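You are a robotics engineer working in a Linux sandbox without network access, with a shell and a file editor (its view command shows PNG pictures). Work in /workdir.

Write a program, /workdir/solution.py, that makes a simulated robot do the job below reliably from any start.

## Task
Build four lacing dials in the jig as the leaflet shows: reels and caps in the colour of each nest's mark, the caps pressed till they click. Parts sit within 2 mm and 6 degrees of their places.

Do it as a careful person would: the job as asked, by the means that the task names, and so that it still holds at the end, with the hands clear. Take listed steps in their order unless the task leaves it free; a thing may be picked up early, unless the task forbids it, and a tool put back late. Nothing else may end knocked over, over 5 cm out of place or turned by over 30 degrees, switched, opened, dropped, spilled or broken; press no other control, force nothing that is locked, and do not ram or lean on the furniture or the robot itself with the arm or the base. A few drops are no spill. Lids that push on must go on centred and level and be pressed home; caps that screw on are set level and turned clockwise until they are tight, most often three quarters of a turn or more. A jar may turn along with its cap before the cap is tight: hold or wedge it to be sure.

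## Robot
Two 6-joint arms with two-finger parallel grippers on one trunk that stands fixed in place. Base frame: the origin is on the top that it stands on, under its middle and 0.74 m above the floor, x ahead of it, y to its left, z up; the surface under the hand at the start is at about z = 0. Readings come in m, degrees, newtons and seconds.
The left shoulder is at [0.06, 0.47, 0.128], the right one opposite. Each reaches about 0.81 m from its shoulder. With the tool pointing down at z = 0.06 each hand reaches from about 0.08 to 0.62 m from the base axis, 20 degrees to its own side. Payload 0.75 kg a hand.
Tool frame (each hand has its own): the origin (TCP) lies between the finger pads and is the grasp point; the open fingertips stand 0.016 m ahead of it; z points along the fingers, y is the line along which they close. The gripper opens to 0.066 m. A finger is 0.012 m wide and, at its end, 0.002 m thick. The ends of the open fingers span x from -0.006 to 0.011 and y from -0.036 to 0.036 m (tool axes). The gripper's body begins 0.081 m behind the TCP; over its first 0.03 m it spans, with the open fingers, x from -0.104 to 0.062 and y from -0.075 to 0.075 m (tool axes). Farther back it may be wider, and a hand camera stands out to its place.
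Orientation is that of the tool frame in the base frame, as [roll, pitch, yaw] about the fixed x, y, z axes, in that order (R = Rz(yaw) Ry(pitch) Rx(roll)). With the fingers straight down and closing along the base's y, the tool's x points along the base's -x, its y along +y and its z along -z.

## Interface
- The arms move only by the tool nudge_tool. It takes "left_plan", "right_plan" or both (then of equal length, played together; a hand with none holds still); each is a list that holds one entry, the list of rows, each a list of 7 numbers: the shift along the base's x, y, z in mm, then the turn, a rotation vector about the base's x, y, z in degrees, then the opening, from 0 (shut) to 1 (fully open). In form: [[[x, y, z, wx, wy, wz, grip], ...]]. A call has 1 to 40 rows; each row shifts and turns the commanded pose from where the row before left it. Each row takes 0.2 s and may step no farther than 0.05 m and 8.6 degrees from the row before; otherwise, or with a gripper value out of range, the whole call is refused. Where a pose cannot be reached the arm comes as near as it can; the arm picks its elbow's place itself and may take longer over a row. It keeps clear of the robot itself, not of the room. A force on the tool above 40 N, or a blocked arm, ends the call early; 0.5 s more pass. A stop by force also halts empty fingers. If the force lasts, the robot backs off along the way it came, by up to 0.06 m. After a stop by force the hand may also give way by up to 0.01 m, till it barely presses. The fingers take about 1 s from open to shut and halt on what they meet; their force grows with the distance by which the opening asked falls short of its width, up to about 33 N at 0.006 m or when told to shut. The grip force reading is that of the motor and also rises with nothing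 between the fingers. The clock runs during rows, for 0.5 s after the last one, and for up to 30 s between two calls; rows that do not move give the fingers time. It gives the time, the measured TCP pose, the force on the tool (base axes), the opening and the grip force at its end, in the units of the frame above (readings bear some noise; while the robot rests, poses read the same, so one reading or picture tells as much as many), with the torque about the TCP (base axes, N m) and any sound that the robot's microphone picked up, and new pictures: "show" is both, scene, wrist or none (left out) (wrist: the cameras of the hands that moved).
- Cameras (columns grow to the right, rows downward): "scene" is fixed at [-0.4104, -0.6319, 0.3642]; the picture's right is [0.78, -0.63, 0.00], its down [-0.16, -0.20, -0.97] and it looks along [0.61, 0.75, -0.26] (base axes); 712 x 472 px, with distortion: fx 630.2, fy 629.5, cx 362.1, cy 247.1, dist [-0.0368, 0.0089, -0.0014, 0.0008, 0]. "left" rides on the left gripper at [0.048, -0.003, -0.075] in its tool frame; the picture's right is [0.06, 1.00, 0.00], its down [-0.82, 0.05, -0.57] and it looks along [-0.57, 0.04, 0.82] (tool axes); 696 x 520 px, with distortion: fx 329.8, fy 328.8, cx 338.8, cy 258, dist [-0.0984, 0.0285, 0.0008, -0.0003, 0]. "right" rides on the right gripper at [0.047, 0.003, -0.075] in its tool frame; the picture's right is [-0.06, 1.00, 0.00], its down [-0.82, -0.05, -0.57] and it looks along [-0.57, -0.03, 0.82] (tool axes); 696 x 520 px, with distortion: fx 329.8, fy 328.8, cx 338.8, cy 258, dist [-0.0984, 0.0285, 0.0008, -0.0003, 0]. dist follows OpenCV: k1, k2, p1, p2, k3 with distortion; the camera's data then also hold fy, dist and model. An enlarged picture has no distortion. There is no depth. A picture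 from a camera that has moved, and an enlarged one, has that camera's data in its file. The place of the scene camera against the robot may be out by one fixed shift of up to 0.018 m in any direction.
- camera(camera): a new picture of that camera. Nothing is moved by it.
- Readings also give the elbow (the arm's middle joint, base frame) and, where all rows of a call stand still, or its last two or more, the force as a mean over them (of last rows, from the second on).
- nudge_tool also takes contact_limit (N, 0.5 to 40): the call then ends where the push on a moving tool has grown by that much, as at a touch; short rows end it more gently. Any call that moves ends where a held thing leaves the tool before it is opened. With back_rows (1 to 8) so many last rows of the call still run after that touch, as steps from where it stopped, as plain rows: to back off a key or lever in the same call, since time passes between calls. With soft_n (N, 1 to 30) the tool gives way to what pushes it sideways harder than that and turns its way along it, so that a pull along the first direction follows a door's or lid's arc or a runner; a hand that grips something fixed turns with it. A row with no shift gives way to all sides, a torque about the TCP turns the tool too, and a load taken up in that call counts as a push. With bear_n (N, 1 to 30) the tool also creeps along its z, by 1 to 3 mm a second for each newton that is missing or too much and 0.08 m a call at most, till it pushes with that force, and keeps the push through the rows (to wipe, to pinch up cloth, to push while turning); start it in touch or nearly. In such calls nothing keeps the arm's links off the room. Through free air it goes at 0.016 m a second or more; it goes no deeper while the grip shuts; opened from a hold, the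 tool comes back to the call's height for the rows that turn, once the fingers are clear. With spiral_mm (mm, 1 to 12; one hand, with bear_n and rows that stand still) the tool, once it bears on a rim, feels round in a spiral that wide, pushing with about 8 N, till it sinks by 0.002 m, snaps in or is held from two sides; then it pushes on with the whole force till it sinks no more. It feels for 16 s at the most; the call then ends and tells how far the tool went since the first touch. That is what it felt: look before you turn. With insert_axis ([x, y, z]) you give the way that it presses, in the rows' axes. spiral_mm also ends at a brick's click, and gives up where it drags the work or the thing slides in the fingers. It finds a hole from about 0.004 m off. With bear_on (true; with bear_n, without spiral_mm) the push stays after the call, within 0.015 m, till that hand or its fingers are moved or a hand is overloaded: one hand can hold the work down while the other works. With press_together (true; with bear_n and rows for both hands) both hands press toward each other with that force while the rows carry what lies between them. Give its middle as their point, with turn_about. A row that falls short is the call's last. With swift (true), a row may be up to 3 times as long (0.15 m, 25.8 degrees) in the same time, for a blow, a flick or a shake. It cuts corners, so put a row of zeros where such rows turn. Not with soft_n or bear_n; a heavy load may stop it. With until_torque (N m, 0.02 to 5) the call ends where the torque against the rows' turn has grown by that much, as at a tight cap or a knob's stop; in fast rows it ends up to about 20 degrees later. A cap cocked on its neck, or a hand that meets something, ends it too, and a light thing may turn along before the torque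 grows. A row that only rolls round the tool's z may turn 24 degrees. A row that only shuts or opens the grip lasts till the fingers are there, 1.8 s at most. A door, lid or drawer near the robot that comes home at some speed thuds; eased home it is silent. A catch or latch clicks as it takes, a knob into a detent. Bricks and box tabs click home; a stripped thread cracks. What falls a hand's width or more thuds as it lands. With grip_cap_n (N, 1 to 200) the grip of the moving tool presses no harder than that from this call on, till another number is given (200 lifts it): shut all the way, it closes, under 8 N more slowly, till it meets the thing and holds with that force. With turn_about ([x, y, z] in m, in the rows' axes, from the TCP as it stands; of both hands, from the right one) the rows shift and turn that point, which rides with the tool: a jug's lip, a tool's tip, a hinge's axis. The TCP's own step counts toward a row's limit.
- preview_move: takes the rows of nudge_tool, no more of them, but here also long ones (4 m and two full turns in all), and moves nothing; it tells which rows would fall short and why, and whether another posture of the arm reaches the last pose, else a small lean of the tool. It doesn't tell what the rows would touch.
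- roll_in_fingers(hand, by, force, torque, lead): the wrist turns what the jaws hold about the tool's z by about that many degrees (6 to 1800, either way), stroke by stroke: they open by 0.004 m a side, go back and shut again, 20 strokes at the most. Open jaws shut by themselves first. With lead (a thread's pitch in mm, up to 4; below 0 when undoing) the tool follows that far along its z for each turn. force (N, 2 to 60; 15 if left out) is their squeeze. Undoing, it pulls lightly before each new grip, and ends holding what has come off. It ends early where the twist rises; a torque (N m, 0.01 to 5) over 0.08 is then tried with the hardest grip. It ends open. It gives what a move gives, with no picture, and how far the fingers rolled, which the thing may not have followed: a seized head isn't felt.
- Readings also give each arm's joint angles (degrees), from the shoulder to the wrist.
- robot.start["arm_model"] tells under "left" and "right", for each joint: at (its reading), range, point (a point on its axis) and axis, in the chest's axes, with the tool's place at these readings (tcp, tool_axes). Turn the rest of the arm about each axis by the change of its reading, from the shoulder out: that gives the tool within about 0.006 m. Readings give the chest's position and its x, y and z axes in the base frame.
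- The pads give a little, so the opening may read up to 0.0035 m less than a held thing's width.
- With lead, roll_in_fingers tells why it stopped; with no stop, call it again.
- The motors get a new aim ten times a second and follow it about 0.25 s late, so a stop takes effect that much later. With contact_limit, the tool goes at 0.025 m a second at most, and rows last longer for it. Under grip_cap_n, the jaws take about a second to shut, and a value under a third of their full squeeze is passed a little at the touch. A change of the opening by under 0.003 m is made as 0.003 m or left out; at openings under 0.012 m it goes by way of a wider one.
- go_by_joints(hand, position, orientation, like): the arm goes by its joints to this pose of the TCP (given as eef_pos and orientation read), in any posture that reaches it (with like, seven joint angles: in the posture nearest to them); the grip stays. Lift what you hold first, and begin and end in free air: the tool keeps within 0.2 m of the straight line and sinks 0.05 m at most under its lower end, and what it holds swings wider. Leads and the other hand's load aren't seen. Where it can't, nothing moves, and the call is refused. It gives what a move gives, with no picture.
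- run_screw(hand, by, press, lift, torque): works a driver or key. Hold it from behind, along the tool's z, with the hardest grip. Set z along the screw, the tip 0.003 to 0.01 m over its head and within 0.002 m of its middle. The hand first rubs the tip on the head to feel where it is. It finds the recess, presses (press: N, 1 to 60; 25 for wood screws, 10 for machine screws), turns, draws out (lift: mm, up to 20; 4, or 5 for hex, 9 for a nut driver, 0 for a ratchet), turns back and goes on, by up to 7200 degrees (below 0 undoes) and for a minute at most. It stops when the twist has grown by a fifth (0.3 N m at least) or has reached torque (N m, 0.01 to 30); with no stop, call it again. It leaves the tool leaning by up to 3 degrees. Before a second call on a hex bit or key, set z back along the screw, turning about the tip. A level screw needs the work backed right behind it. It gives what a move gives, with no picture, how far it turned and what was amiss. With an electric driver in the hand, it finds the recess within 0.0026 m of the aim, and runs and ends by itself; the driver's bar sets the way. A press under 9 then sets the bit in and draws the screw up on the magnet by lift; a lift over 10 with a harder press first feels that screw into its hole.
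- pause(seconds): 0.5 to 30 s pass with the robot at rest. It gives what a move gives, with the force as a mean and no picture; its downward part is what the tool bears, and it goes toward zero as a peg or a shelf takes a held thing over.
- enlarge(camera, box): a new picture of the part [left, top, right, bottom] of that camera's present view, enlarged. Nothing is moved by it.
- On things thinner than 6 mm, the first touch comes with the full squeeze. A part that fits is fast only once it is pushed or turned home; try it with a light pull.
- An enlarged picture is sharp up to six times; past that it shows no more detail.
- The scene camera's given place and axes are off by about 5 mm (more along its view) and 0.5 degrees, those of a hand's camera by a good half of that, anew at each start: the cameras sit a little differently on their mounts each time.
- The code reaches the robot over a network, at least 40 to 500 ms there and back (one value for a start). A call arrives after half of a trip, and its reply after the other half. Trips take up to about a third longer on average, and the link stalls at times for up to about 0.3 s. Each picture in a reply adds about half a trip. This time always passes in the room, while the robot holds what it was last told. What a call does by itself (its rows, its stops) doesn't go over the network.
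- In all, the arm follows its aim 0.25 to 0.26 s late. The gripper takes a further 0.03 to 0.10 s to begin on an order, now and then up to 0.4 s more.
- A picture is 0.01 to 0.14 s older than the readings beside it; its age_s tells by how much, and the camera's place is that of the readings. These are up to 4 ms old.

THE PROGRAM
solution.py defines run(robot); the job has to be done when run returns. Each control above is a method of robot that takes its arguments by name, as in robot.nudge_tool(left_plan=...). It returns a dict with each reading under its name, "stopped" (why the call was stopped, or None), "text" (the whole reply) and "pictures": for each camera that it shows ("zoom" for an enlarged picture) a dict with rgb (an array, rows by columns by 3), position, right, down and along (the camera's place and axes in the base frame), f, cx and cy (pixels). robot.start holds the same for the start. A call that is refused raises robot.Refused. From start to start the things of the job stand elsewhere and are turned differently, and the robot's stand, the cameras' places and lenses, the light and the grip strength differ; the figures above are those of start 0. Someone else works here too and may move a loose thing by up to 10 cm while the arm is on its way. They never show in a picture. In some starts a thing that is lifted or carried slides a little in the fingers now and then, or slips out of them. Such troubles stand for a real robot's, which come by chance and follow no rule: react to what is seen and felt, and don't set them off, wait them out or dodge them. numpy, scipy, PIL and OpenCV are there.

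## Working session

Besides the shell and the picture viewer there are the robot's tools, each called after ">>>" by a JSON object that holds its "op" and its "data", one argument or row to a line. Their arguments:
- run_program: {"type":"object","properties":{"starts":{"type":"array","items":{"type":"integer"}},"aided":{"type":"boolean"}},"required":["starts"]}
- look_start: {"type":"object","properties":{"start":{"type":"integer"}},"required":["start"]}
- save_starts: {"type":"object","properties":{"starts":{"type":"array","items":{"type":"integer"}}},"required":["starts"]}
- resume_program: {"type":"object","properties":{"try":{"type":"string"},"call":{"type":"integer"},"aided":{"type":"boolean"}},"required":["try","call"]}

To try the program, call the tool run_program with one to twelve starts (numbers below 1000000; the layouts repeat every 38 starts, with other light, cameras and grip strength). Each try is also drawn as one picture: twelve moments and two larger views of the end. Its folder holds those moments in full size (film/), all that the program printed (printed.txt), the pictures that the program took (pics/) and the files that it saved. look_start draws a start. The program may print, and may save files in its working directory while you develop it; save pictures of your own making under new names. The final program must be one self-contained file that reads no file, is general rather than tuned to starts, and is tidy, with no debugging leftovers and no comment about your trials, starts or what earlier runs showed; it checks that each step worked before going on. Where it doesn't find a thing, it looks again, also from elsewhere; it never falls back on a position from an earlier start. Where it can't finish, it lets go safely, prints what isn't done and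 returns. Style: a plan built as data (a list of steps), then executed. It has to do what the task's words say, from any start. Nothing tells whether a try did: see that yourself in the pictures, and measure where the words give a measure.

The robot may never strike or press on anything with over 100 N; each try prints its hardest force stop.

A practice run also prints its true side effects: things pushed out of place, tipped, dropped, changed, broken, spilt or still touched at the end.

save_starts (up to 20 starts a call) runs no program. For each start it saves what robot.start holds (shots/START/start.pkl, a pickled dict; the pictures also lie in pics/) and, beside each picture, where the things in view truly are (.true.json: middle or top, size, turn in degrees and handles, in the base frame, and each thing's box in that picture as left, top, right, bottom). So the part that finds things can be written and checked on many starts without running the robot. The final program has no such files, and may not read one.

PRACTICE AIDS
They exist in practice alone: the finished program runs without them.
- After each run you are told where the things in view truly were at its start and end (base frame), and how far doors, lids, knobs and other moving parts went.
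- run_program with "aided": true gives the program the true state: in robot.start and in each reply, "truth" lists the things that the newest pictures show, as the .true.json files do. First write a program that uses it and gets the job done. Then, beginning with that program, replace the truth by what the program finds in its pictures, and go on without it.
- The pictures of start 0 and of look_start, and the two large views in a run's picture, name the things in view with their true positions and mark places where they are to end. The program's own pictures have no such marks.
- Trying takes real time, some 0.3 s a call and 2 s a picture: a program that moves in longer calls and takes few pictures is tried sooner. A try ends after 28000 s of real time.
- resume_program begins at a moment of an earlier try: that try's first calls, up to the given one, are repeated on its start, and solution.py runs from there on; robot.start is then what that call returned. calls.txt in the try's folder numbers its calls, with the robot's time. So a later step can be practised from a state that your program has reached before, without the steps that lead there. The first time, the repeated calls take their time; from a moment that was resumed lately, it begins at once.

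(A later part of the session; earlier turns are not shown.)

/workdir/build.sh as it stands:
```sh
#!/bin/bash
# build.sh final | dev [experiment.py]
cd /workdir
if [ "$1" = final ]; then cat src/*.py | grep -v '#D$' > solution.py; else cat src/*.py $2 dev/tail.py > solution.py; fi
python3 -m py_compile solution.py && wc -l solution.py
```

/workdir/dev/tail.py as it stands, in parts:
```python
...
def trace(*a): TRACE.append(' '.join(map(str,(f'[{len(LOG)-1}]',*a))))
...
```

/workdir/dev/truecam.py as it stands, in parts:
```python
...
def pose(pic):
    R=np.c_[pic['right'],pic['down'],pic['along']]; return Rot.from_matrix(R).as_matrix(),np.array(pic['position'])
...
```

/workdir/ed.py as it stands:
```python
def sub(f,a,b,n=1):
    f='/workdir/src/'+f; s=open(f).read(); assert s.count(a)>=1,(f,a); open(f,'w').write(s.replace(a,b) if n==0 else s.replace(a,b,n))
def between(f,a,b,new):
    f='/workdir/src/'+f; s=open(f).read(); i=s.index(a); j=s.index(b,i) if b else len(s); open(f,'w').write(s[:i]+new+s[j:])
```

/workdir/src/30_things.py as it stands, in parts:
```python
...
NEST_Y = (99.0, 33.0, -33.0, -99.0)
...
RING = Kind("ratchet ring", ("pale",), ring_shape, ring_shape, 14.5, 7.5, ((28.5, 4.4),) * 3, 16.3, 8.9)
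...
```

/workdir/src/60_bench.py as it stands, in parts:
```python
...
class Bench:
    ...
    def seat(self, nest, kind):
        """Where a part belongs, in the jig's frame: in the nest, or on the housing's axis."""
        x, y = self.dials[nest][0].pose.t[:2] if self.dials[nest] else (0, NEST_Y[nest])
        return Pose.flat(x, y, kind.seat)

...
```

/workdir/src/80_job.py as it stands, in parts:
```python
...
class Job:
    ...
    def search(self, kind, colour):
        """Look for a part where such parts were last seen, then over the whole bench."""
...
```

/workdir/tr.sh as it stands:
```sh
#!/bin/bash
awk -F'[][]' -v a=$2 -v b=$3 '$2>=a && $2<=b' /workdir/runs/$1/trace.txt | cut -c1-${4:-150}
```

```bash
cd /workdir && ./tr.sh 046_start124 516 556 150 | grep -v settle; python3 - <<'EOF'
import glob,re,numpy as np
# seen offset of each part against the cap's final offset (same nest)
R=[]
for f in sorted(glob.glob('runs/03[389]_*/trace.txt')+glob.glob('runs/046_*/trace.txt')):
    D={}; nest=None
    for l in open(f):
        num=[float(x) for x in re.findall(r'-?\d+\.\d+',l)]
        m=re.search(r'== (\d) ',l)
        if m: nest=int(m[1])
        for k in('hous','reel','ratc'):
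            if 'seated '+k in l: D[nest,k]=num[:2]
        if 'try cap' in l: D[nest,'try']=num[3:6]; D.setdefault((nest,'n'),0); D[nest,'n']+=1; D.setdefault((nest,'first'),num)
        if 'in cap' in l: D[nest,'in']=num[:3]
    for n in range(4):
        if all((n,k) in D for k in('hous','reel','ratc','in')): R.append(D[n,'hous']+D[n,'reel']+D[n,'ratc']+D[n,'in'][:2]+[D[n,'n']]+D[n,'first'])
R=np.array(R); print(len(R)); np.set_printoptions(precision=2,suppress=True); print('mean',R[:,:8].mean(0),'sd',R[:,:8].std(0))
print('corr x',np.corrcoef(R[:,0:8:2].T)[3],'corr y',np.corrcoef(R[:,1:8:2].T)[3]); print('tries',np.bincount(R[:,8].astype(int)))
ok=-R[:,14]>2
for w in (0,.25,.5,.75,1):
    d=np.hypot(*(R[:,9:11]-w*R[:,4:6]).T); print(w,'dist first-try ok %.2f  failed %.2f'%(d[ok].mean(),d[~ok].mean()), 'auc %.2f'%np.mean(d[ok][:,None]<d[~ok][None]))
EOF
```

```text
[516] jig [-0.34 -0.14  0.10] 0.22359311227372738 131 0.94
[517] held cap [  2.92   0.16  18.28] [-0.12  0.27 -0.28] [ 0.23 -0.09 -0.00] 0.94 80
[521]   try cap [ 0.37 -0.27  1.82] [ 0.60 -0.80 -1.49]
[522]   try cap [ 0.37 -0.27  1.82] [ 0.75 -0.82 -2.03]
[524]   in cap [ 0.87 -2.05  4.80] [0.1, -1.2, 14.5]
[525]   press 8 [-0.45  0.52  0.34] [-0.8, 3.5, 5.3] 
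[526]   press 15 [-0.18  1.15 -0.01] [1.7, -4.2, 14.0] 
[527]   press 21 [-0.64  2.96 -3.72] [0.7, -0.8, 17.0] 
[528]   press 27 [-1.11  3.37 -6.76] [0.9, -4.8, 21.2] 
[529]   press 33 [-1.40  3.57 -7.16] [-1.0, 0.8, 24.1] 
[532] jig [ 0.07  0.16  0.39] 0.32731423910642676 126 0.95
[533] held cap [  1.95   0.20  17.06] [ 0.86 -0.45  1.22] [-3.34 -6.41 -0.00] 0.94 76
[538]   try cap [ 0.28 -0.37  2.23] [-0.38  0.21 -3.50]
[539]   in cap [-0.45 -0.43  0.19] [1.5, -1.0, 3.8]
[540]   press 8 [ 0.23  0.80 -0.47] [-1.3, 0.3, 5.3] 
[541]   press 15 [ 0.68  0.97 -1.04] [0.5, -4.3, 15.1] 
[542] *   ! nudge_tool None ['heard: snap']
[542]   press 21 [ 0.54  1.28 -1.64] [-0.8, -1.3, 17.3] snap
[549] jig [-0.09  0.08  0.02] 0.21172785220218998 164 0.92
[550] * seated cap l 2 [-0.11 -0.10  0.30] [ 0.41  0.32  0.00] 0.93 93 [([277, 0, 31], 153.0, 0, [0.025, 0.036])]
[553] jig [-0.25  0.13 -0.11] 0.37820699608035474 160 0.98
[554] * seated cap l 0 [-0.15 -0.18 -0.18] [ 0.06 -0.24  0.00] 1.0 100 [([277, 198, 31], 95.0, 0, [0.025, 0.036])]
144
mean [ 0.47 -0.15  0.28  0.09  0.42  0.53  0.35  0.36] sd [0.32 0.65 0.31 0.44 0.42 0.71 0.44 0.74]
corr x [-0.15  0.15  0.04  1.  ] corr y [ 0.07 -0.04  0.19  1.  ]
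tries [ 0 87 36 14  5  0  0  2]
0 dist first-try ok 0.52  failed 0.54 auc 0.55
0.25 dist first-try ok 0.57  failed 0.63 auc 0.58
0.5 dist first-try ok 0.69  failed 0.80 auc 0.59
0.75 dist first-try ok 0.87  failed 1.03 auc 0.61
1 dist first-try ok 1.07  failed 1.27 auc 0.62
```

```bash
cd /workdir && PYTHONPATH=. python3 - <<'EOF'
from ed import *
sub('60_bench.py','''        """Where a part belongs, in the jig's frame: in the nest, or on the housing's axis."""
        x, y = self.dials[nest][0].pose.t[:2] if self.dials[nest] else (0, NEST_Y[nest])
''','''        """Where a part belongs, in the jig's frame: in the nest, on the housing, or a cap on the ring."""
        dial = self.dials[nest]
        x, y = dial[-1 if dial[-1].kind is RING else 0].pose.t[:2] if dial else (0, NEST_Y[nest])
''')
EOF
grep -n "\.seat(" src/*.py | cut -c1-150; ./build.sh dev
```

```text
src/60_bench.py:138:            if due and apart(in_jig.t, self.seat(nest, part.kind).t) < 7 and in_jig.tilt < 12 * DEG:
src/75_holds.py:101:    seated = Part(part.kind, part.colour, bench.jig @ bench.seat(nest, part.kind))
src/80_job.py:327:        return tool_for(arm, jig @ self.bench.seat(nest, arm.held.kind))
src/80_job.py:398:        seat, dial = self.bench.seat(nest, part.kind), self.bench.dials[nest]
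src/80_job.py:417:            bench.dials[nest].append(Part(kind, part.colour, bench.seat(nest, kind)))
2290 solution.py
```

>>> {"op": "run_program", "data": {
  "starts": [126,127,128,129,130,131,132,133,134,135,136,137],
  "aided": true
}}

```text
start 126: the program ran to its end; ended at 766 s after 564 calls; force stops 0; side effects: none; picture: runs/047_start126/film.png
truly, at the start (base frame, m): dial housing middle [0.352, 0.178, 0.01], turned 170.0 degrees; ratchet ring middle [0.232, -0.338, 0.004], turned -64.0 degrees; dial housing middle [0.337, 0.251, 0.01], turned -62.0 degrees; blue lace reel middle [0.267, 0.064, 0.008], turned -143.0 degrees; ratchet ring middle [0.373, -0.47, 0.004], turned -24.0 degrees; dial housing middle [0.328, 0.356, 0.01], turned -150.0 degrees; red lace reel middle [0.151, 0.032, 0.008], turned 146.0 degrees; ratchet ring middle [0.241, -0.472, 0.004], turned 23.0 degrees; dial housing middle [0.511, 0.206, 0.01], turned 64.0 degrees; red lace reel middle [0.436, 0.321, 0.008], turned -28.0 degrees; ratchet ring middle [0.238, -0.581, 0.004], turned 79.0 degrees; blue dial cap middle [0.212, -0.196, 0.006], turned -74.0 degrees; blue dial cap middle [0.412, -0.541, 0.006], turned -90.0 degrees; red dial cap middle [0.361, -0.326, 0.006], turned 31.0 degrees; red dial cap middle [0.161, -0.361, 0.006], turned 150.0 degrees; leaflet middle [0.569, -0.085, 0.133], turned -89.0 degrees
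truly, at the end (base frame, m): dial housing middle [0.328, -0.132, 0.023], turned 89.0 degrees; dial housing middle [0.327, -0.066, 0.023], turned -91.0 degrees; dial housing middle [0.327, -0.001, 0.023], turned -90.0 degrees; dial housing middle [0.328, -0.199, 0.023], turned -89.0 degrees; blue dial cap middle [0.327, -0.001, 0.031], turned -103.0 degrees; blue dial cap middle [0.327, -0.066, 0.031], turned -90.0 degrees; red dial cap middle [0.328, -0.132, 0.031], turned 16.0 degrees; red dial cap middle [0.328, -0.199, 0.031], turned 106.0 degrees
[131] the fingers missed the ratchet ring
[136] the ratchet ring is not where it was
Four dials are built and their caps have snapped home.
[564] calls 565 pics 148 cpu 69 t [765.2]

start 127: the program ran to its end; ended at 705 s after 538 calls; force stops 0; side effects: none; picture: runs/047_start127/film.png
truly, at the start (base frame, m): dial housing middle [0.295, 0.318, 0.01], turned -125.0 degrees; blue lace reel middle [0.38, 0.399, 0.008], turned 156.0 degrees; ratchet ring middle [0.461, -0.31, 0.004], turned 133.0 degrees; dial housing middle [0.392, 0.121, 0.01], turned -57.0 degrees; blue lace reel middle [0.093, 0.079, 0.008], turned -126.0 degrees; ratchet ring middle [0.219, -0.248, 0.004], turned -152.0 degrees; dial housing middle [0.211, -0.112, 0.01], turned 55.0 degrees; red lace reel middle [0.13, 0.336, 0.008], turned 61.0 degrees; ratchet ring middle [0.224, 0.0, 0.004], turned 151.0 degrees; dial housing middle [0.459, 0.507, 0.01], turned -84.0 degrees; red lace reel middle [0.429, 0.316, 0.008], turned 101.0 degrees; ratchet ring middle [0.254, -0.5, 0.004], turned 77.0 degrees; blue dial cap middle [0.429, -0.189, 0.006], turned -43.0 degrees; blue dial cap middle [0.313, -0.263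, 0.006], turned 96.0 degrees; red dial cap middle [0.434, -0.103, 0.006], turned 122.0 degrees; red dial cap middle [0.338, -0.382, 0.006], turned -12.0 degrees
truly, at the end (base frame, m): dial housing middle [0.327, 0.034, 0.023], turned -91.0 degrees; dial housing middle [0.328, -0.032, 0.023], turned -93.0 degrees; dial housing middle [0.327, -0.098, 0.023], turned 89.0 degrees; dial housing middle [0.327, 0.1, 0.023], turned -91.0 degrees; blue dial cap middle [0.327, 0.1, 0.031], turned 2.0 degrees; blue dial cap middle [0.327, 0.034, 0.031], turned 81.0 degrees; red dial cap middle [0.328, -0.032, 0.031], turned 123.0 degrees; red dial cap middle [0.327, -0.098, 0.031], turned -27.0 degrees
[233] the housing is not where it was
[320] the jig does not show
Four dials are built and their caps have snapped home.
[538] calls 539 pics 141 cpu 49 t [704.3]

start 128: the program ran to its end; ended at 674 s after 560 calls; force stops 0; side effects: none; picture: runs/047_start128/film.png
truly, at the start (base frame, m): dial housing middle [0.04, -0.095, 0.01], turned 30.0 degrees; blue lace reel middle [0.068, 0.056, 0.008], turned 176.0 degrees; ratchet ring middle [0.029, -0.321, 0.004], turned 89.0 degrees; dial housing middle [0.221, 0.194, 0.01], turned 40.0 degrees; blue lace reel middle [0.105, -0.046, 0.008], turned 105.0 degrees; ratchet ring middle [0.166, -0.336, 0.004], turned -61.0 degrees; dial housing middle [0.251, 0.378, 0.01], turned -48.0 degrees; ratchet ring middle [0.044, -0.202, 0.004], turned 9.0 degrees; dial housing middle [0.284, -0.089, 0.01], turned -25.0 degrees; red lace reel middle [0.247, 0.272, 0.008], turned -131.0 degrees; ratchet ring middle [0.324, -0.386, 0.004], turned -160.0 degrees; blue dial cap middle [0.321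, -0.218, 0.006], turned 138.0 degrees; red dial cap middle [0.149, -0.198, 0.006], turned -38.0 degrees; red dial cap middle [0.413, -0.311, 0.006], turned -92.0 degrees; leaflet middle [0.511, 0.029, 0.133], turned -95.0 degrees
truly, at the end (base frame, m): dial housing middle [0.227, -0.082, 0.023], turned 90.0 degrees; dial housing middle [0.227, 0.05, 0.023], turned 90.0 degrees; dial housing middle [0.227, -0.148, 0.023], turned -91.0 degrees; dial housing middle [0.227, -0.016, 0.023], turned -91.0 degrees; blue dial cap middle [0.227, -0.016, 0.031], turned 3.0 degrees; blue dial cap middle [0.227, 0.05, 0.031], turned 152.0 degrees; red dial cap middle [0.227, -0.082, 0.031], turned -68.0 degrees; red dial cap middle [0.227, -0.148, 0.031], turned -107.0 degrees
[75] the housing is not where it was
Four dials are built and their caps have snapped home.
[560] calls 561 pics 151 cpu 80 t [673.5]

start 129: the program ran to its end; ended at 1376 s after 875 calls; force stops 0; side effects: none; picture: runs/047_start129/film.png
truly, at the start (base frame, m): dial housing middle [0.267, -0.115, 0.01], turned 155.0 degrees; blue lace reel middle [0.079, -0.232, 0.008], turned -48.0 degrees; ratchet ring middle [0.324, 0.392, 0.004], turned 148.0 degrees; dial housing middle [0.271, -0.244, 0.01], turned -17.0 degrees; blue lace reel middle [0.179, -0.281, 0.008], turned -109.0 degrees; ratchet ring middle [0.265, -0.026, 0.004], turned -93.0 degrees; dial housing middle [0.058, -0.115, 0.01], turned 56.0 degrees; red lace reel middle [-0.002, -0.305, 0.008], turned -107.0 degrees; ratchet ring middle [-0.019, 0.26, 0.004], turned -141.0 degrees; dial housing middle [0.321, -0.371, 0.01], turned 20.0 degrees; red lace reel middle [0.22, -0.179, 0.008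], turned -67.0 degrees; ratchet ring middle [0.228, 0.173, 0.004], turned -154.0 degrees; blue dial cap middle [0.296, 0.249, 0.006], turned 28.0 degrees; blue dial cap middle [0.018, 0.104, 0.006], turned 115.0 degrees; red dial cap middle [-0.045, 0.179, 0.006], turned -71.0 degrees; red dial cap middle [0.159, 0.266, 0.006], turned -4.0 degrees
truly, at the end (base frame, m): dial housing middle [0.123, 0.082, 0.023], turned 91.0 degrees; dial housing middle [0.123, 0.016, 0.023], turned 90.0 degrees; dial housing middle [0.123, 0.148, 0.023], turned -89.0 degrees; dial housing middle [0.123, -0.05, 0.023], turned -90.0 degrees; blue dial cap middle [0.123, -0.05, 0.031], turned -108.0 degrees; blue dial cap middle [0.123, 0.016, 0.031], turned 82.0 degrees; red dial cap middle [0.123, 0.148, 0.031], turned -146.0 degrees; red dial cap middle [0.123, 0.082, 0.031], turned -155.0 degrees
[58] the jig was not found
[86] the jig was not found
[114] the jig was not found
[142] the jig was not found
[170] the jig was not found
[198] the jig was not found
[226] the jig was not found
[254] the jig was not found
[282] the jig was not found
[475] the housing is not where it was
Four dials are built and their caps have snapped home.
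[875] calls 876 pics 242 cpu 79 t [1375.8]

start 130: the program ran to its end; ended at 834 s after 548 calls; force stops 0; side effects: none; picture: runs/047_start130/film.png
truly, at the start (base frame, m): dial housing middle [0.434, 0.35, 0.01], turned -149.0 degrees; blue lace reel middle [0.289, 0.359, 0.008], turned -74.0 degrees; ratchet ring middle [0.398, -0.07, 0.004], turned -85.0 degrees; dial housing middle [0.312, 0.539, 0.01], turned 93.0 degrees; blue lace reel middle [0.227, 0.369, 0.008], turned -90.0 degrees; ratchet ring middle [0.365, -0.307, 0.004], turned 146.0 degrees; dial housing middle [0.335, 0.282, 0.01], turned 38.0 degrees; red lace reel middle [0.373, 0.403, 0.008], turned -103.0 degrees; ratchet ring middle [0.239, -0.145, 0.004], turned 101.0 degrees; dial housing middle [0.388, 0.472, 0.01], turned -109.0 degrees; red lace reel middle [0.175, 0.095, 0.008], turned 137.0 degrees; ratchet ring middle [0.392, 0.067, 0.004], turned -174.0 degrees; blue dial cap middle [0.323, -0.098, 0.006], turned 40.0 degrees; blue dial cap middle [0.29, -0.298, 0.006], turned 15.0 degrees; red dial cap middle [0.229, 0.136, 0.006], turned 76.0 degrees; red dial cap middle [0.376, -0.191, 0.006], turned 64.0 degrees
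truly, at the end (base frame, m): dial housing middle [0.327, 0.002, 0.023], turned 90.0 degrees; dial housing middle [0.327, 0.198, 0.023], turned 90.0 degrees; dial housing middle [0.327, 0.066, 0.023], turned 90.0 degrees; dial housing middle [0.327, 0.132, 0.023], turned -91.0 degrees; blue dial cap middle [0.327, 0.198, 0.031], turned 101.0 degrees; blue dial cap middle [0.327, 0.132, 0.031], turned 40.0 degrees; red dial cap middle [0.327, 0.066, 0.031], turned 107.0 degrees; red dial cap middle [0.327, 0.002, 0.031], turned 49.0 degrees; leaflet middle [0.602, 0.179, 0.133], turned -83.0 degrees
[95] the reel is not where it was
Four dials are built and their caps have snapped home.
[548] calls 549 pics 143 cpu 53 t [833.6]

start 131: the program ran to its end; ended at 777 s after 550 calls; force stops 0; side effects: none; picture: runs/047_start131/film.png
truly, at the start (base frame, m): dial housing middle [0.136, 0.221, 0.01], turned 10.0 degrees; blue lace reel middle [0.189, 0.187, 0.008], turned -126.0 degrees; ratchet ring middle [0.422, -0.167, 0.004], turned 30.0 degrees; dial housing middle [0.287, 0.182, 0.01], turned 88.0 degrees; blue lace reel middle [0.23, 0.081, 0.008], turned 69.0 degrees; ratchet ring middle [0.214, -0.049, 0.004], turned -159.0 degrees; dial housing middle [0.413, 0.233, 0.01], turned -81.0 degrees; red lace reel middle [0.393, 0.483, 0.008], turned 78.0 degrees; ratchet ring middle [0.393, -0.038, 0.004], turned 94.0 degrees; dial housing middle [0.233, 0.351, 0.01], turned 13.0 degrees; red lace reel middle [0.454, 0.28, 0.008], turned -178.0 degrees; ratchet ring middle [0.338, -0.372, 0.004], turned -147.0 degrees; blue dial cap middle [0.236, -0.496, 0.006], turned 8.0 degrees; blue dial cap middle [0.28, -0.276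, 0.006], turned 156.0 degrees; red dial cap middle [0.195, 0.023, 0.006], turned 126.0 degrees; red dial cap middle [0.341, -0.236, 0.006], turned -79.0 degrees
truly, at the end (base frame, m): dial housing middle [0.327, -0.032, 0.023], turned 89.0 degrees; dial housing middle [0.327, -0.098, 0.023], turned 90.0 degrees; dial housing middle [0.327, 0.033, 0.023], turned -91.0 degrees; dial housing middle [0.327, 0.099, 0.023], turned 90.0 degrees; blue dial cap middle [0.327, 0.033, 0.031], turned -37.0 degrees; blue dial cap middle [0.327, 0.099, 0.031], turned -159.0 degrees; red dial cap middle [0.327, -0.032, 0.031], turned 125.0 degrees; red dial cap middle [0.327, -0.098, 0.031], turned -96.0 degrees
[447] the dial does not sit in its place
[468] the dial does not sit in its place
Four dials are built and their caps have snapped home.
[550] calls 551 pics 142 cpu 78 t [776.4]

start 132: the program ran to its end; ended at 829 s after 540 calls; force stops 0; side effects: none; picture: runs/047_start132/film.png
truly, at the start (base frame, m): dial housing middle [0.521, 0.333, 0.01], turned 126.0 degrees; blue lace reel middle [0.203, 0.35, 0.008], turned -147.0 degrees; ratchet ring middle [0.265, 0.116, 0.004], turned 166.0 degrees; dial housing middle [0.163, 0.188, 0.01], turned 155.0 degrees; blue lace reel middle [0.202, 0.535, 0.008], turned -24.0 degrees; ratchet ring middle [0.229, 0.026, 0.004], turned 29.0 degrees; dial housing middle [0.229, 0.424, 0.01], turned -166.0 degrees; red lace reel middle [0.231, 0.613, 0.008], turned -43.0 degrees; ratchet ring middle [0.317, -0.137, 0.004], turned -156.0 degrees; dial housing middle [0.429, 0.156, 0.01], turned 70.0 degrees; red lace reel middle [0.368, 0.34, 0.008], turned 85.0 degrees; ratchet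 ring middle [0.344, -0.321, 0.004], turned -101.0 degrees; blue dial cap middle [0.368, -0.249, 0.006], turned -123.0 degrees; blue dial cap middle [0.396, -0.152, 0.006], turned -15.0 degrees; red dial cap middle [0.404, 0.008, 0.006], turned 126.0 degrees; red dial cap middle [0.191, -0.343, 0.006], turned -130.0 degrees
truly, at the end (base frame, m): dial housing middle [0.327, 0.198, 0.023], turned 90.0 degrees; dial housing middle [0.327, 0.133, 0.023], turned -89.0 degrees; dial housing middle [0.327, 0.067, 0.023], turned -89.0 degrees; dial housing middle [0.327, 0.002, 0.023], turned -91.0 degrees; blue dial cap middle [0.327, 0.133, 0.031], turned -111.0 degrees; blue dial cap middle [0.327, 0.198, 0.031], turned 11.0 degrees; red dial cap middle [0.327, 0.067, 0.031], turned 67.0 degrees; red dial cap middle [0.327, 0.002, 0.031], turned -159.0 degrees
Four dials are built and their caps have snapped home.
[540] calls 541 pics 140 cpu 71 t [828.9]

start 133: the program ran to its end; ended at 712 s after 536 calls; force stops 0; side effects: none; picture: runs/047_start133/film.png
truly, at the start (base frame, m): dial housing middle [0.359, 0.274, 0.01], turned -143.0 degrees; blue lace reel middle [0.236, 0.269, 0.008], turned -153.0 degrees; ratchet ring middle [0.433, -0.456, 0.004], turned -137.0 degrees; dial housing middle [0.321, 0.179, 0.01], turned 132.0 degrees; blue lace reel middle [0.259, -0.052, 0.008], turned 27.0 degrees; ratchet ring middle [0.161, -0.318, 0.004], turned 77.0 degrees; dial housing middle [0.457, 0.228, 0.01], turned 111.0 degrees; red lace reel middle [0.319, 0.356, 0.008], turned 8.0 degrees; ratchet ring middle [0.261, -0.49, 0.004], turned -33.0 degrees; dial housing middle [0.084, 0.259, 0.01], turned -12.0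 degrees; red lace reel middle [0.209, 0.474, 0.008], turned 123.0 degrees; ratchet ring middle [0.281, -0.385, 0.004], turned -160.0 degrees; blue dial cap middle [0.277, -0.309, 0.006], turned -64.0 degrees; blue dial cap middle [0.164, -0.171, 0.006], turned -131.0 degrees; red dial cap middle [0.431, -0.364, 0.006], turned -65.0 degrees; red dial cap middle [0.391, -0.09, 0.006], turned 74.0 degrees
truly, at the end (base frame, m): dial housing middle [0.328, 0.1, 0.023], turned -91.0 degrees; dial housing middle [0.328, -0.098, 0.023], turned 89.0 degrees; dial housing middle [0.327, 0.034, 0.023], turned 90.0 degrees; dial housing middle [0.327, -0.032, 0.023], turned 89.0 degrees; blue dial cap middle [0.327, 0.034, 0.031], turned -78.0 degrees; blue dial cap middle [0.328, 0.1, 0.031], turned -147.0 degrees; red dial cap middle [0.328, -0.098, 0.031], turned -65.0 degrees; red dial cap middle [0.327, -0.032, 0.031], turned 59.0 degrees
[335] the jig does not show
[349] the reel lies otherwise than it seemed
Four dials are built and their caps have snapped home.
[536] calls 537 pics 144 cpu 61 t [711.7]

start 134: the program ran to its end; ended at 686 s after 555 calls; force stops 0; side effects: none; picture: runs/047_start134/film.png
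truly, at the start (base frame, m): dial housing middle [0.433, 0.035, 0.01], turned 14.0 degrees; blue lace reel middle [0.124, 0.57, 0.008], turned 130.0 degrees; ratchet ring middle [0.219, 0.07, 0.004], turned 31.0 degrees; dial housing middle [0.387, 0.342, 0.01], turned 141.0 degrees; blue lace reel middle [0.27, 0.229, 0.008], turned -35.0 degrees; ratchet ring middle [0.229, -0.208, 0.004], turned 44.0 degrees; dial housing middle [0.288, 0.476, 0.01], turned -58.0 degrees; red lace reel middle [0.429, 0.532, 0.008], turned 83.0 degrees; ratchet ring middle [0.212, -0.345, 0.004], turned -39.0 degrees; dial housing middle [0.373, 0.434, 0.01], turned 16.0 degrees; red lace reel middle [0.103, 0.251, 0.008], turned 7.0 degrees; ratchet ring middle [0.391, -0.315, 0.004], turned -147.0 degrees; blue dial cap middle [0.105, 0.0, 0.006], turned -149.0 degrees; blue dial cap middle [0.527, -0.14, 0.006], turned -17.0 degrees; red dial cap middle [0.169, -0.25, 0.006], turned 174.0 degrees; red dial cap middle [0.316, -0.07, 0.006], turned 138.0 degrees
truly, at the end (base frame, m): dial housing middle [0.327, 0.002, 0.023], turned 92.0 degrees; dial housing middle [0.327, 0.067, 0.023], turned 89.0 degrees; dial housing middle [0.327, 0.199, 0.023], turned -89.0 degrees; dial housing middle [0.327, 0.133, 0.023], turned 91.0 degrees; blue dial cap middle [0.327, 0.199, 0.031], turned -149.0 degrees; blue dial cap middle [0.327, 0.133, 0.031], turned 100.0 degrees; red dial cap middle [0.327, 0.002, 0.031], turned 143.0 degrees; red dial cap middle [0.327, 0.067, 0.031], turned -133.0 degrees; leaflet middle [0.617, 0.193, 0.133], turned -80.0 degrees
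Four dials are built and their caps have snapped home.
[555] calls 556 pics 146 cpu 80 t [685.6]

start 135: the program ran to its end; ended at 632 s after 525 calls; force stops 0; side effects: none; picture: runs/047_start135/film.png
truly, at the start (base frame, m): dial housing middle [0.106, 0.222, 0.01], turned -94.0 degrees; blue lace reel middle [0.344, 0.44, 0.008], turned 168.0 degrees; ratchet ring middle [0.472, -0.179, 0.004], turned -53.0 degrees; dial housing middle [0.186, 0.154, 0.01], turned 60.0 degrees; blue lace reel middle [0.439, 0.122, 0.008], turned 51.0 degrees; ratchet ring middle [0.275, -0.307, 0.004], turned 92.0 degrees; dial housing middle [0.246, 0.317, 0.01], turned 164.0 degrees; red lace reel middle [0.447, 0.237, 0.008], turned -94.0 degrees; ratchet ring middle [0.412, -0.244, 0.004], turned 130.0 degrees; dial housing middle [0.261, 0.144, 0.01], turned 160.0 degrees; red lace reel middle [0.192, 0.446, 0.008], turned 165.0 degrees; ratchet ring middle [0.395, 0.039, 0.004], turned -2.0 degrees; blue dial cap middle [0.151, 0.062, 0.006], turned -42.0 degrees; blue dial cap middle [0.249, 0.033, 0.006], turned 70.0 degrees; red dial cap middle [0.196, -0.235, 0.006], turned 87.0 degrees; red dial cap middle [0.114, -0.301, 0.006], turned -147.0 degrees
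truly, at the end (base frame, m): dial housing middle [0.327, 0.002, 0.023], turned -90.0 degrees; dial housing middle [0.328, 0.132, 0.023], turned 91.0 degrees; dial housing middle [0.327, 0.198, 0.023], turned -90.0 degrees; dial housing middle [0.327, 0.068, 0.023], turned 89.0 degrees; blue dial cap middle [0.328, 0.132, 0.031], turned -42.0 degrees; blue dial cap middle [0.327, 0.198, 0.031], turned 100.0 degrees; red dial cap middle [0.327, 0.068, 0.031], turned 88.0 degrees; red dial cap middle [0.327, 0.002, 0.031], turned 152.0 degrees; leaflet middle [0.621, 0.199, 0.133], turned -97.0 degrees
Four dials are built and their caps have snapped home.
[525] calls 526 pics 137 cpu 63 t [632.2]

start 136: the program ran to its end; ended at 699 s after 537 calls; force stops 0; side effects: none; picture: runs/047_start136/film.png
truly, at the start (base frame, m): dial housing middle [0.565, 0.262, 0.01], turned 53.0 degrees; blue lace reel middle [0.332, 0.173, 0.008], turned -170.0 degrees; ratchet ring middle [0.461, -0.558, 0.004], turned 87.0 degrees; dial housing middle [0.113, 0.319, 0.01], turned -159.0 degrees; blue lace reel middle [0.3, 0.08, 0.008], turned -138.0 degrees; ratchet ring middle [0.452, -0.463, 0.004], turned -24.0 degrees; dial housing middle [0.422, -0.11, 0.01], turned 78.0 degrees; red lace reel middle [0.357, 0.084, 0.008], turned 103.0 degrees; ratchet ring middle [0.249, 0.033, 0.004], turned -99.0 degrees; dial housing middle [0.213, 0.116, 0.01], turned 140.0 degrees; red lace reel middle [0.381, 0.128, 0.008], turned -134.0 degrees; ratchet ring middle [0.41, -0.199, 0.004], turned 116.0 degrees; blue dial cap middle [0.26, -0.598, 0.006], turned 34.0 degrees; blue dial cap middle [0.208, -0.2, 0.006], turned 75.0 degrees;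 red dial cap middle [0.411, -0.375, 0.006], turned 129.0 degrees; red dial cap middle [0.138, -0.178, 0.006], turned -62.0 degrees
truly, at the end (base frame, m): dial housing middle [0.327, 0.0, 0.023], turned 90.0 degrees; dial housing middle [0.328, -0.198, 0.023], turned -91.0 degrees; dial housing middle [0.328, -0.066, 0.023], turned -91.0 degrees; dial housing middle [0.327, -0.132, 0.023], turned 90.0 degrees; blue dial cap middle [0.328, -0.066, 0.031], turned 48.0 degrees; blue dial cap middle [0.327, 0.0, 0.031], turned 43.0 degrees; red dial cap middle [0.328, -0.198, 0.031], turned 129.0 degrees; red dial cap middle [0.327, -0.132, 0.031], turned -63.0 degrees
[250] the housing is not where it was
Four dials are built and their caps have snapped home.
[537] calls 538 pics 143 cpu 64 t [698.9]

start 137: the program ran to its end; ended at 779 s after 520 calls; force stops 0; side effects: none; picture: runs/047_start137/film.png
truly, at the start (base frame, m): dial housing middle [0.121, 0.008, 0.01], turned 171.0 degrees; blue lace reel middle [0.065, 0.167, 0.008], turned -68.0 degrees; ratchet ring middle [0.192, -0.224, 0.004], turned -108.0 degrees; dial housing middle [0.219, 0.14, 0.01], turned 82.0 degrees; blue lace reel middle [0.266, 0.286, 0.008], turned -14.0 degrees; ratchet ring middle [0.476, -0.43, 0.004], turned -99.0 degrees; dial housing middle [0.358, 0.471, 0.01], turned 80.0 degrees; red lace reel middle [0.439, 0.113, 0.008], turned -175.0 degrees; ratchet ring middle [0.168, -0.083, 0.004], turned 174.0 degrees; dial housing middle [0.312, 0.381, 0.01], turned -78.0 degrees; red lace reel middle [0.4, 0.165, 0.008], turned 107.0 degrees; ratchet ring middle [0.262, -0.156, 0.004], turned -39.0 degrees; blue dial cap middle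 [0.282, -0.404, 0.006], turned -76.0 degrees; blue dial cap middle [0.076, -0.296, 0.006], turned 86.0 degrees; red dial cap middle [0.099, -0.24, 0.006], turned 105.0 degrees; red dial cap middle [0.301, -0.314, 0.006], turned 88.0 degrees
truly, at the end (base frame, m): dial housing middle [0.327, -0.098, 0.023], turned 89.0 degrees; dial housing middle [0.327, -0.032, 0.023], turned 90.0 degrees; dial housing middle [0.327, 0.099, 0.023], turned 91.0 degrees; dial housing middle [0.328, 0.034, 0.023], turned -91.0 degrees; blue dial cap middle [0.327, 0.099, 0.031], turned 20.0 degrees; blue dial cap middle [0.328, 0.034, 0.031], turned -5.0 degrees; red dial cap middle [0.327, -0.098, 0.031], turned 90.0 degrees; red dial cap middle [0.327, -0.032, 0.031], turned 71.0 degrees
[232] the housing is not where it was
Four dials are built and their caps have snapped home.
[520] calls 521 pics 139 cpu 52 t [778.7]
```

```bash
cd /workdir && ls && wc -l src/*.py && cat build.sh && ./tr.sh 047_start129 0 310 | head -150
```

```text
__pycache__
build.sh
dev
ed.py
ev.sh
final_v1.py
mont.py
pics
runs
shots
solution.py
src
src_bak1
src_bak2
src_bak3
src_bak4
src_bak5
start0
survey.py
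tr.sh
v
    73 src/00_head.py
   105 src/10_view.py
   177 src/20_fit.py
   167 src/30_things.py
   307 src/40_arm.py
   134 src/50_find.py
   153 src/55_hunt.py
   238 src/60_bench.py
    82 src/70_moves.py
   194 src/75_holds.py
   558 src/80_job.py
    67 src/90_plan.py
  2255 total
#!/bin/bash
# build.sh final | dev [experiment.py]
cd /workdir
if [ "$1" = final ]; then cat src/*.py | grep -v '#D$' > solution.py; else cat src/*.py $2 dev/tail.py > solution.py; fi
python3 -m py_compile solution.py && wc -l solution.py
[26] calib 0.97 [186.50 144.75  78.87  -3.14   0.00]
[29] calib 0.97 [155.19 195.75 132.39  -2.09  -0.00]
[29] * left 1.0 [-0.02  0.23 -0.15 -0.93  0.39 -3.46] [ 1.60 -1.09  0.03] [ 124.19   51.90   15.20]
[58] * the jig was not found
[86] * the jig was not found
[114] * the jig was not found
[142] * the jig was not found
[170] * the jig was not found
[198] * the jig was not found
[226] * the jig was not found
[254] * the jig was not found
[282] * the jig was not found
[289] calib 0.92 [185.68 -49.99  81.62   3.14  -0.00]
[292] calib 0.74 [ 192.35 -160.94  129.02    2.10   -0.00]
[292] * right 1.0 [ 0.16  0.48 -0.28 -1.95  1.43  2.51] [-2.05  0.77  0.96] [ 122.54   49.20   15.20]
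[310] [('dho', 291, -239), ('pra', 227, 173), ('dho', 268, -247), ('dho', 316, -373), ('rca', -46, 179), ('rre', -4, -304), ('bca', 16, 103), ('rre', 
```

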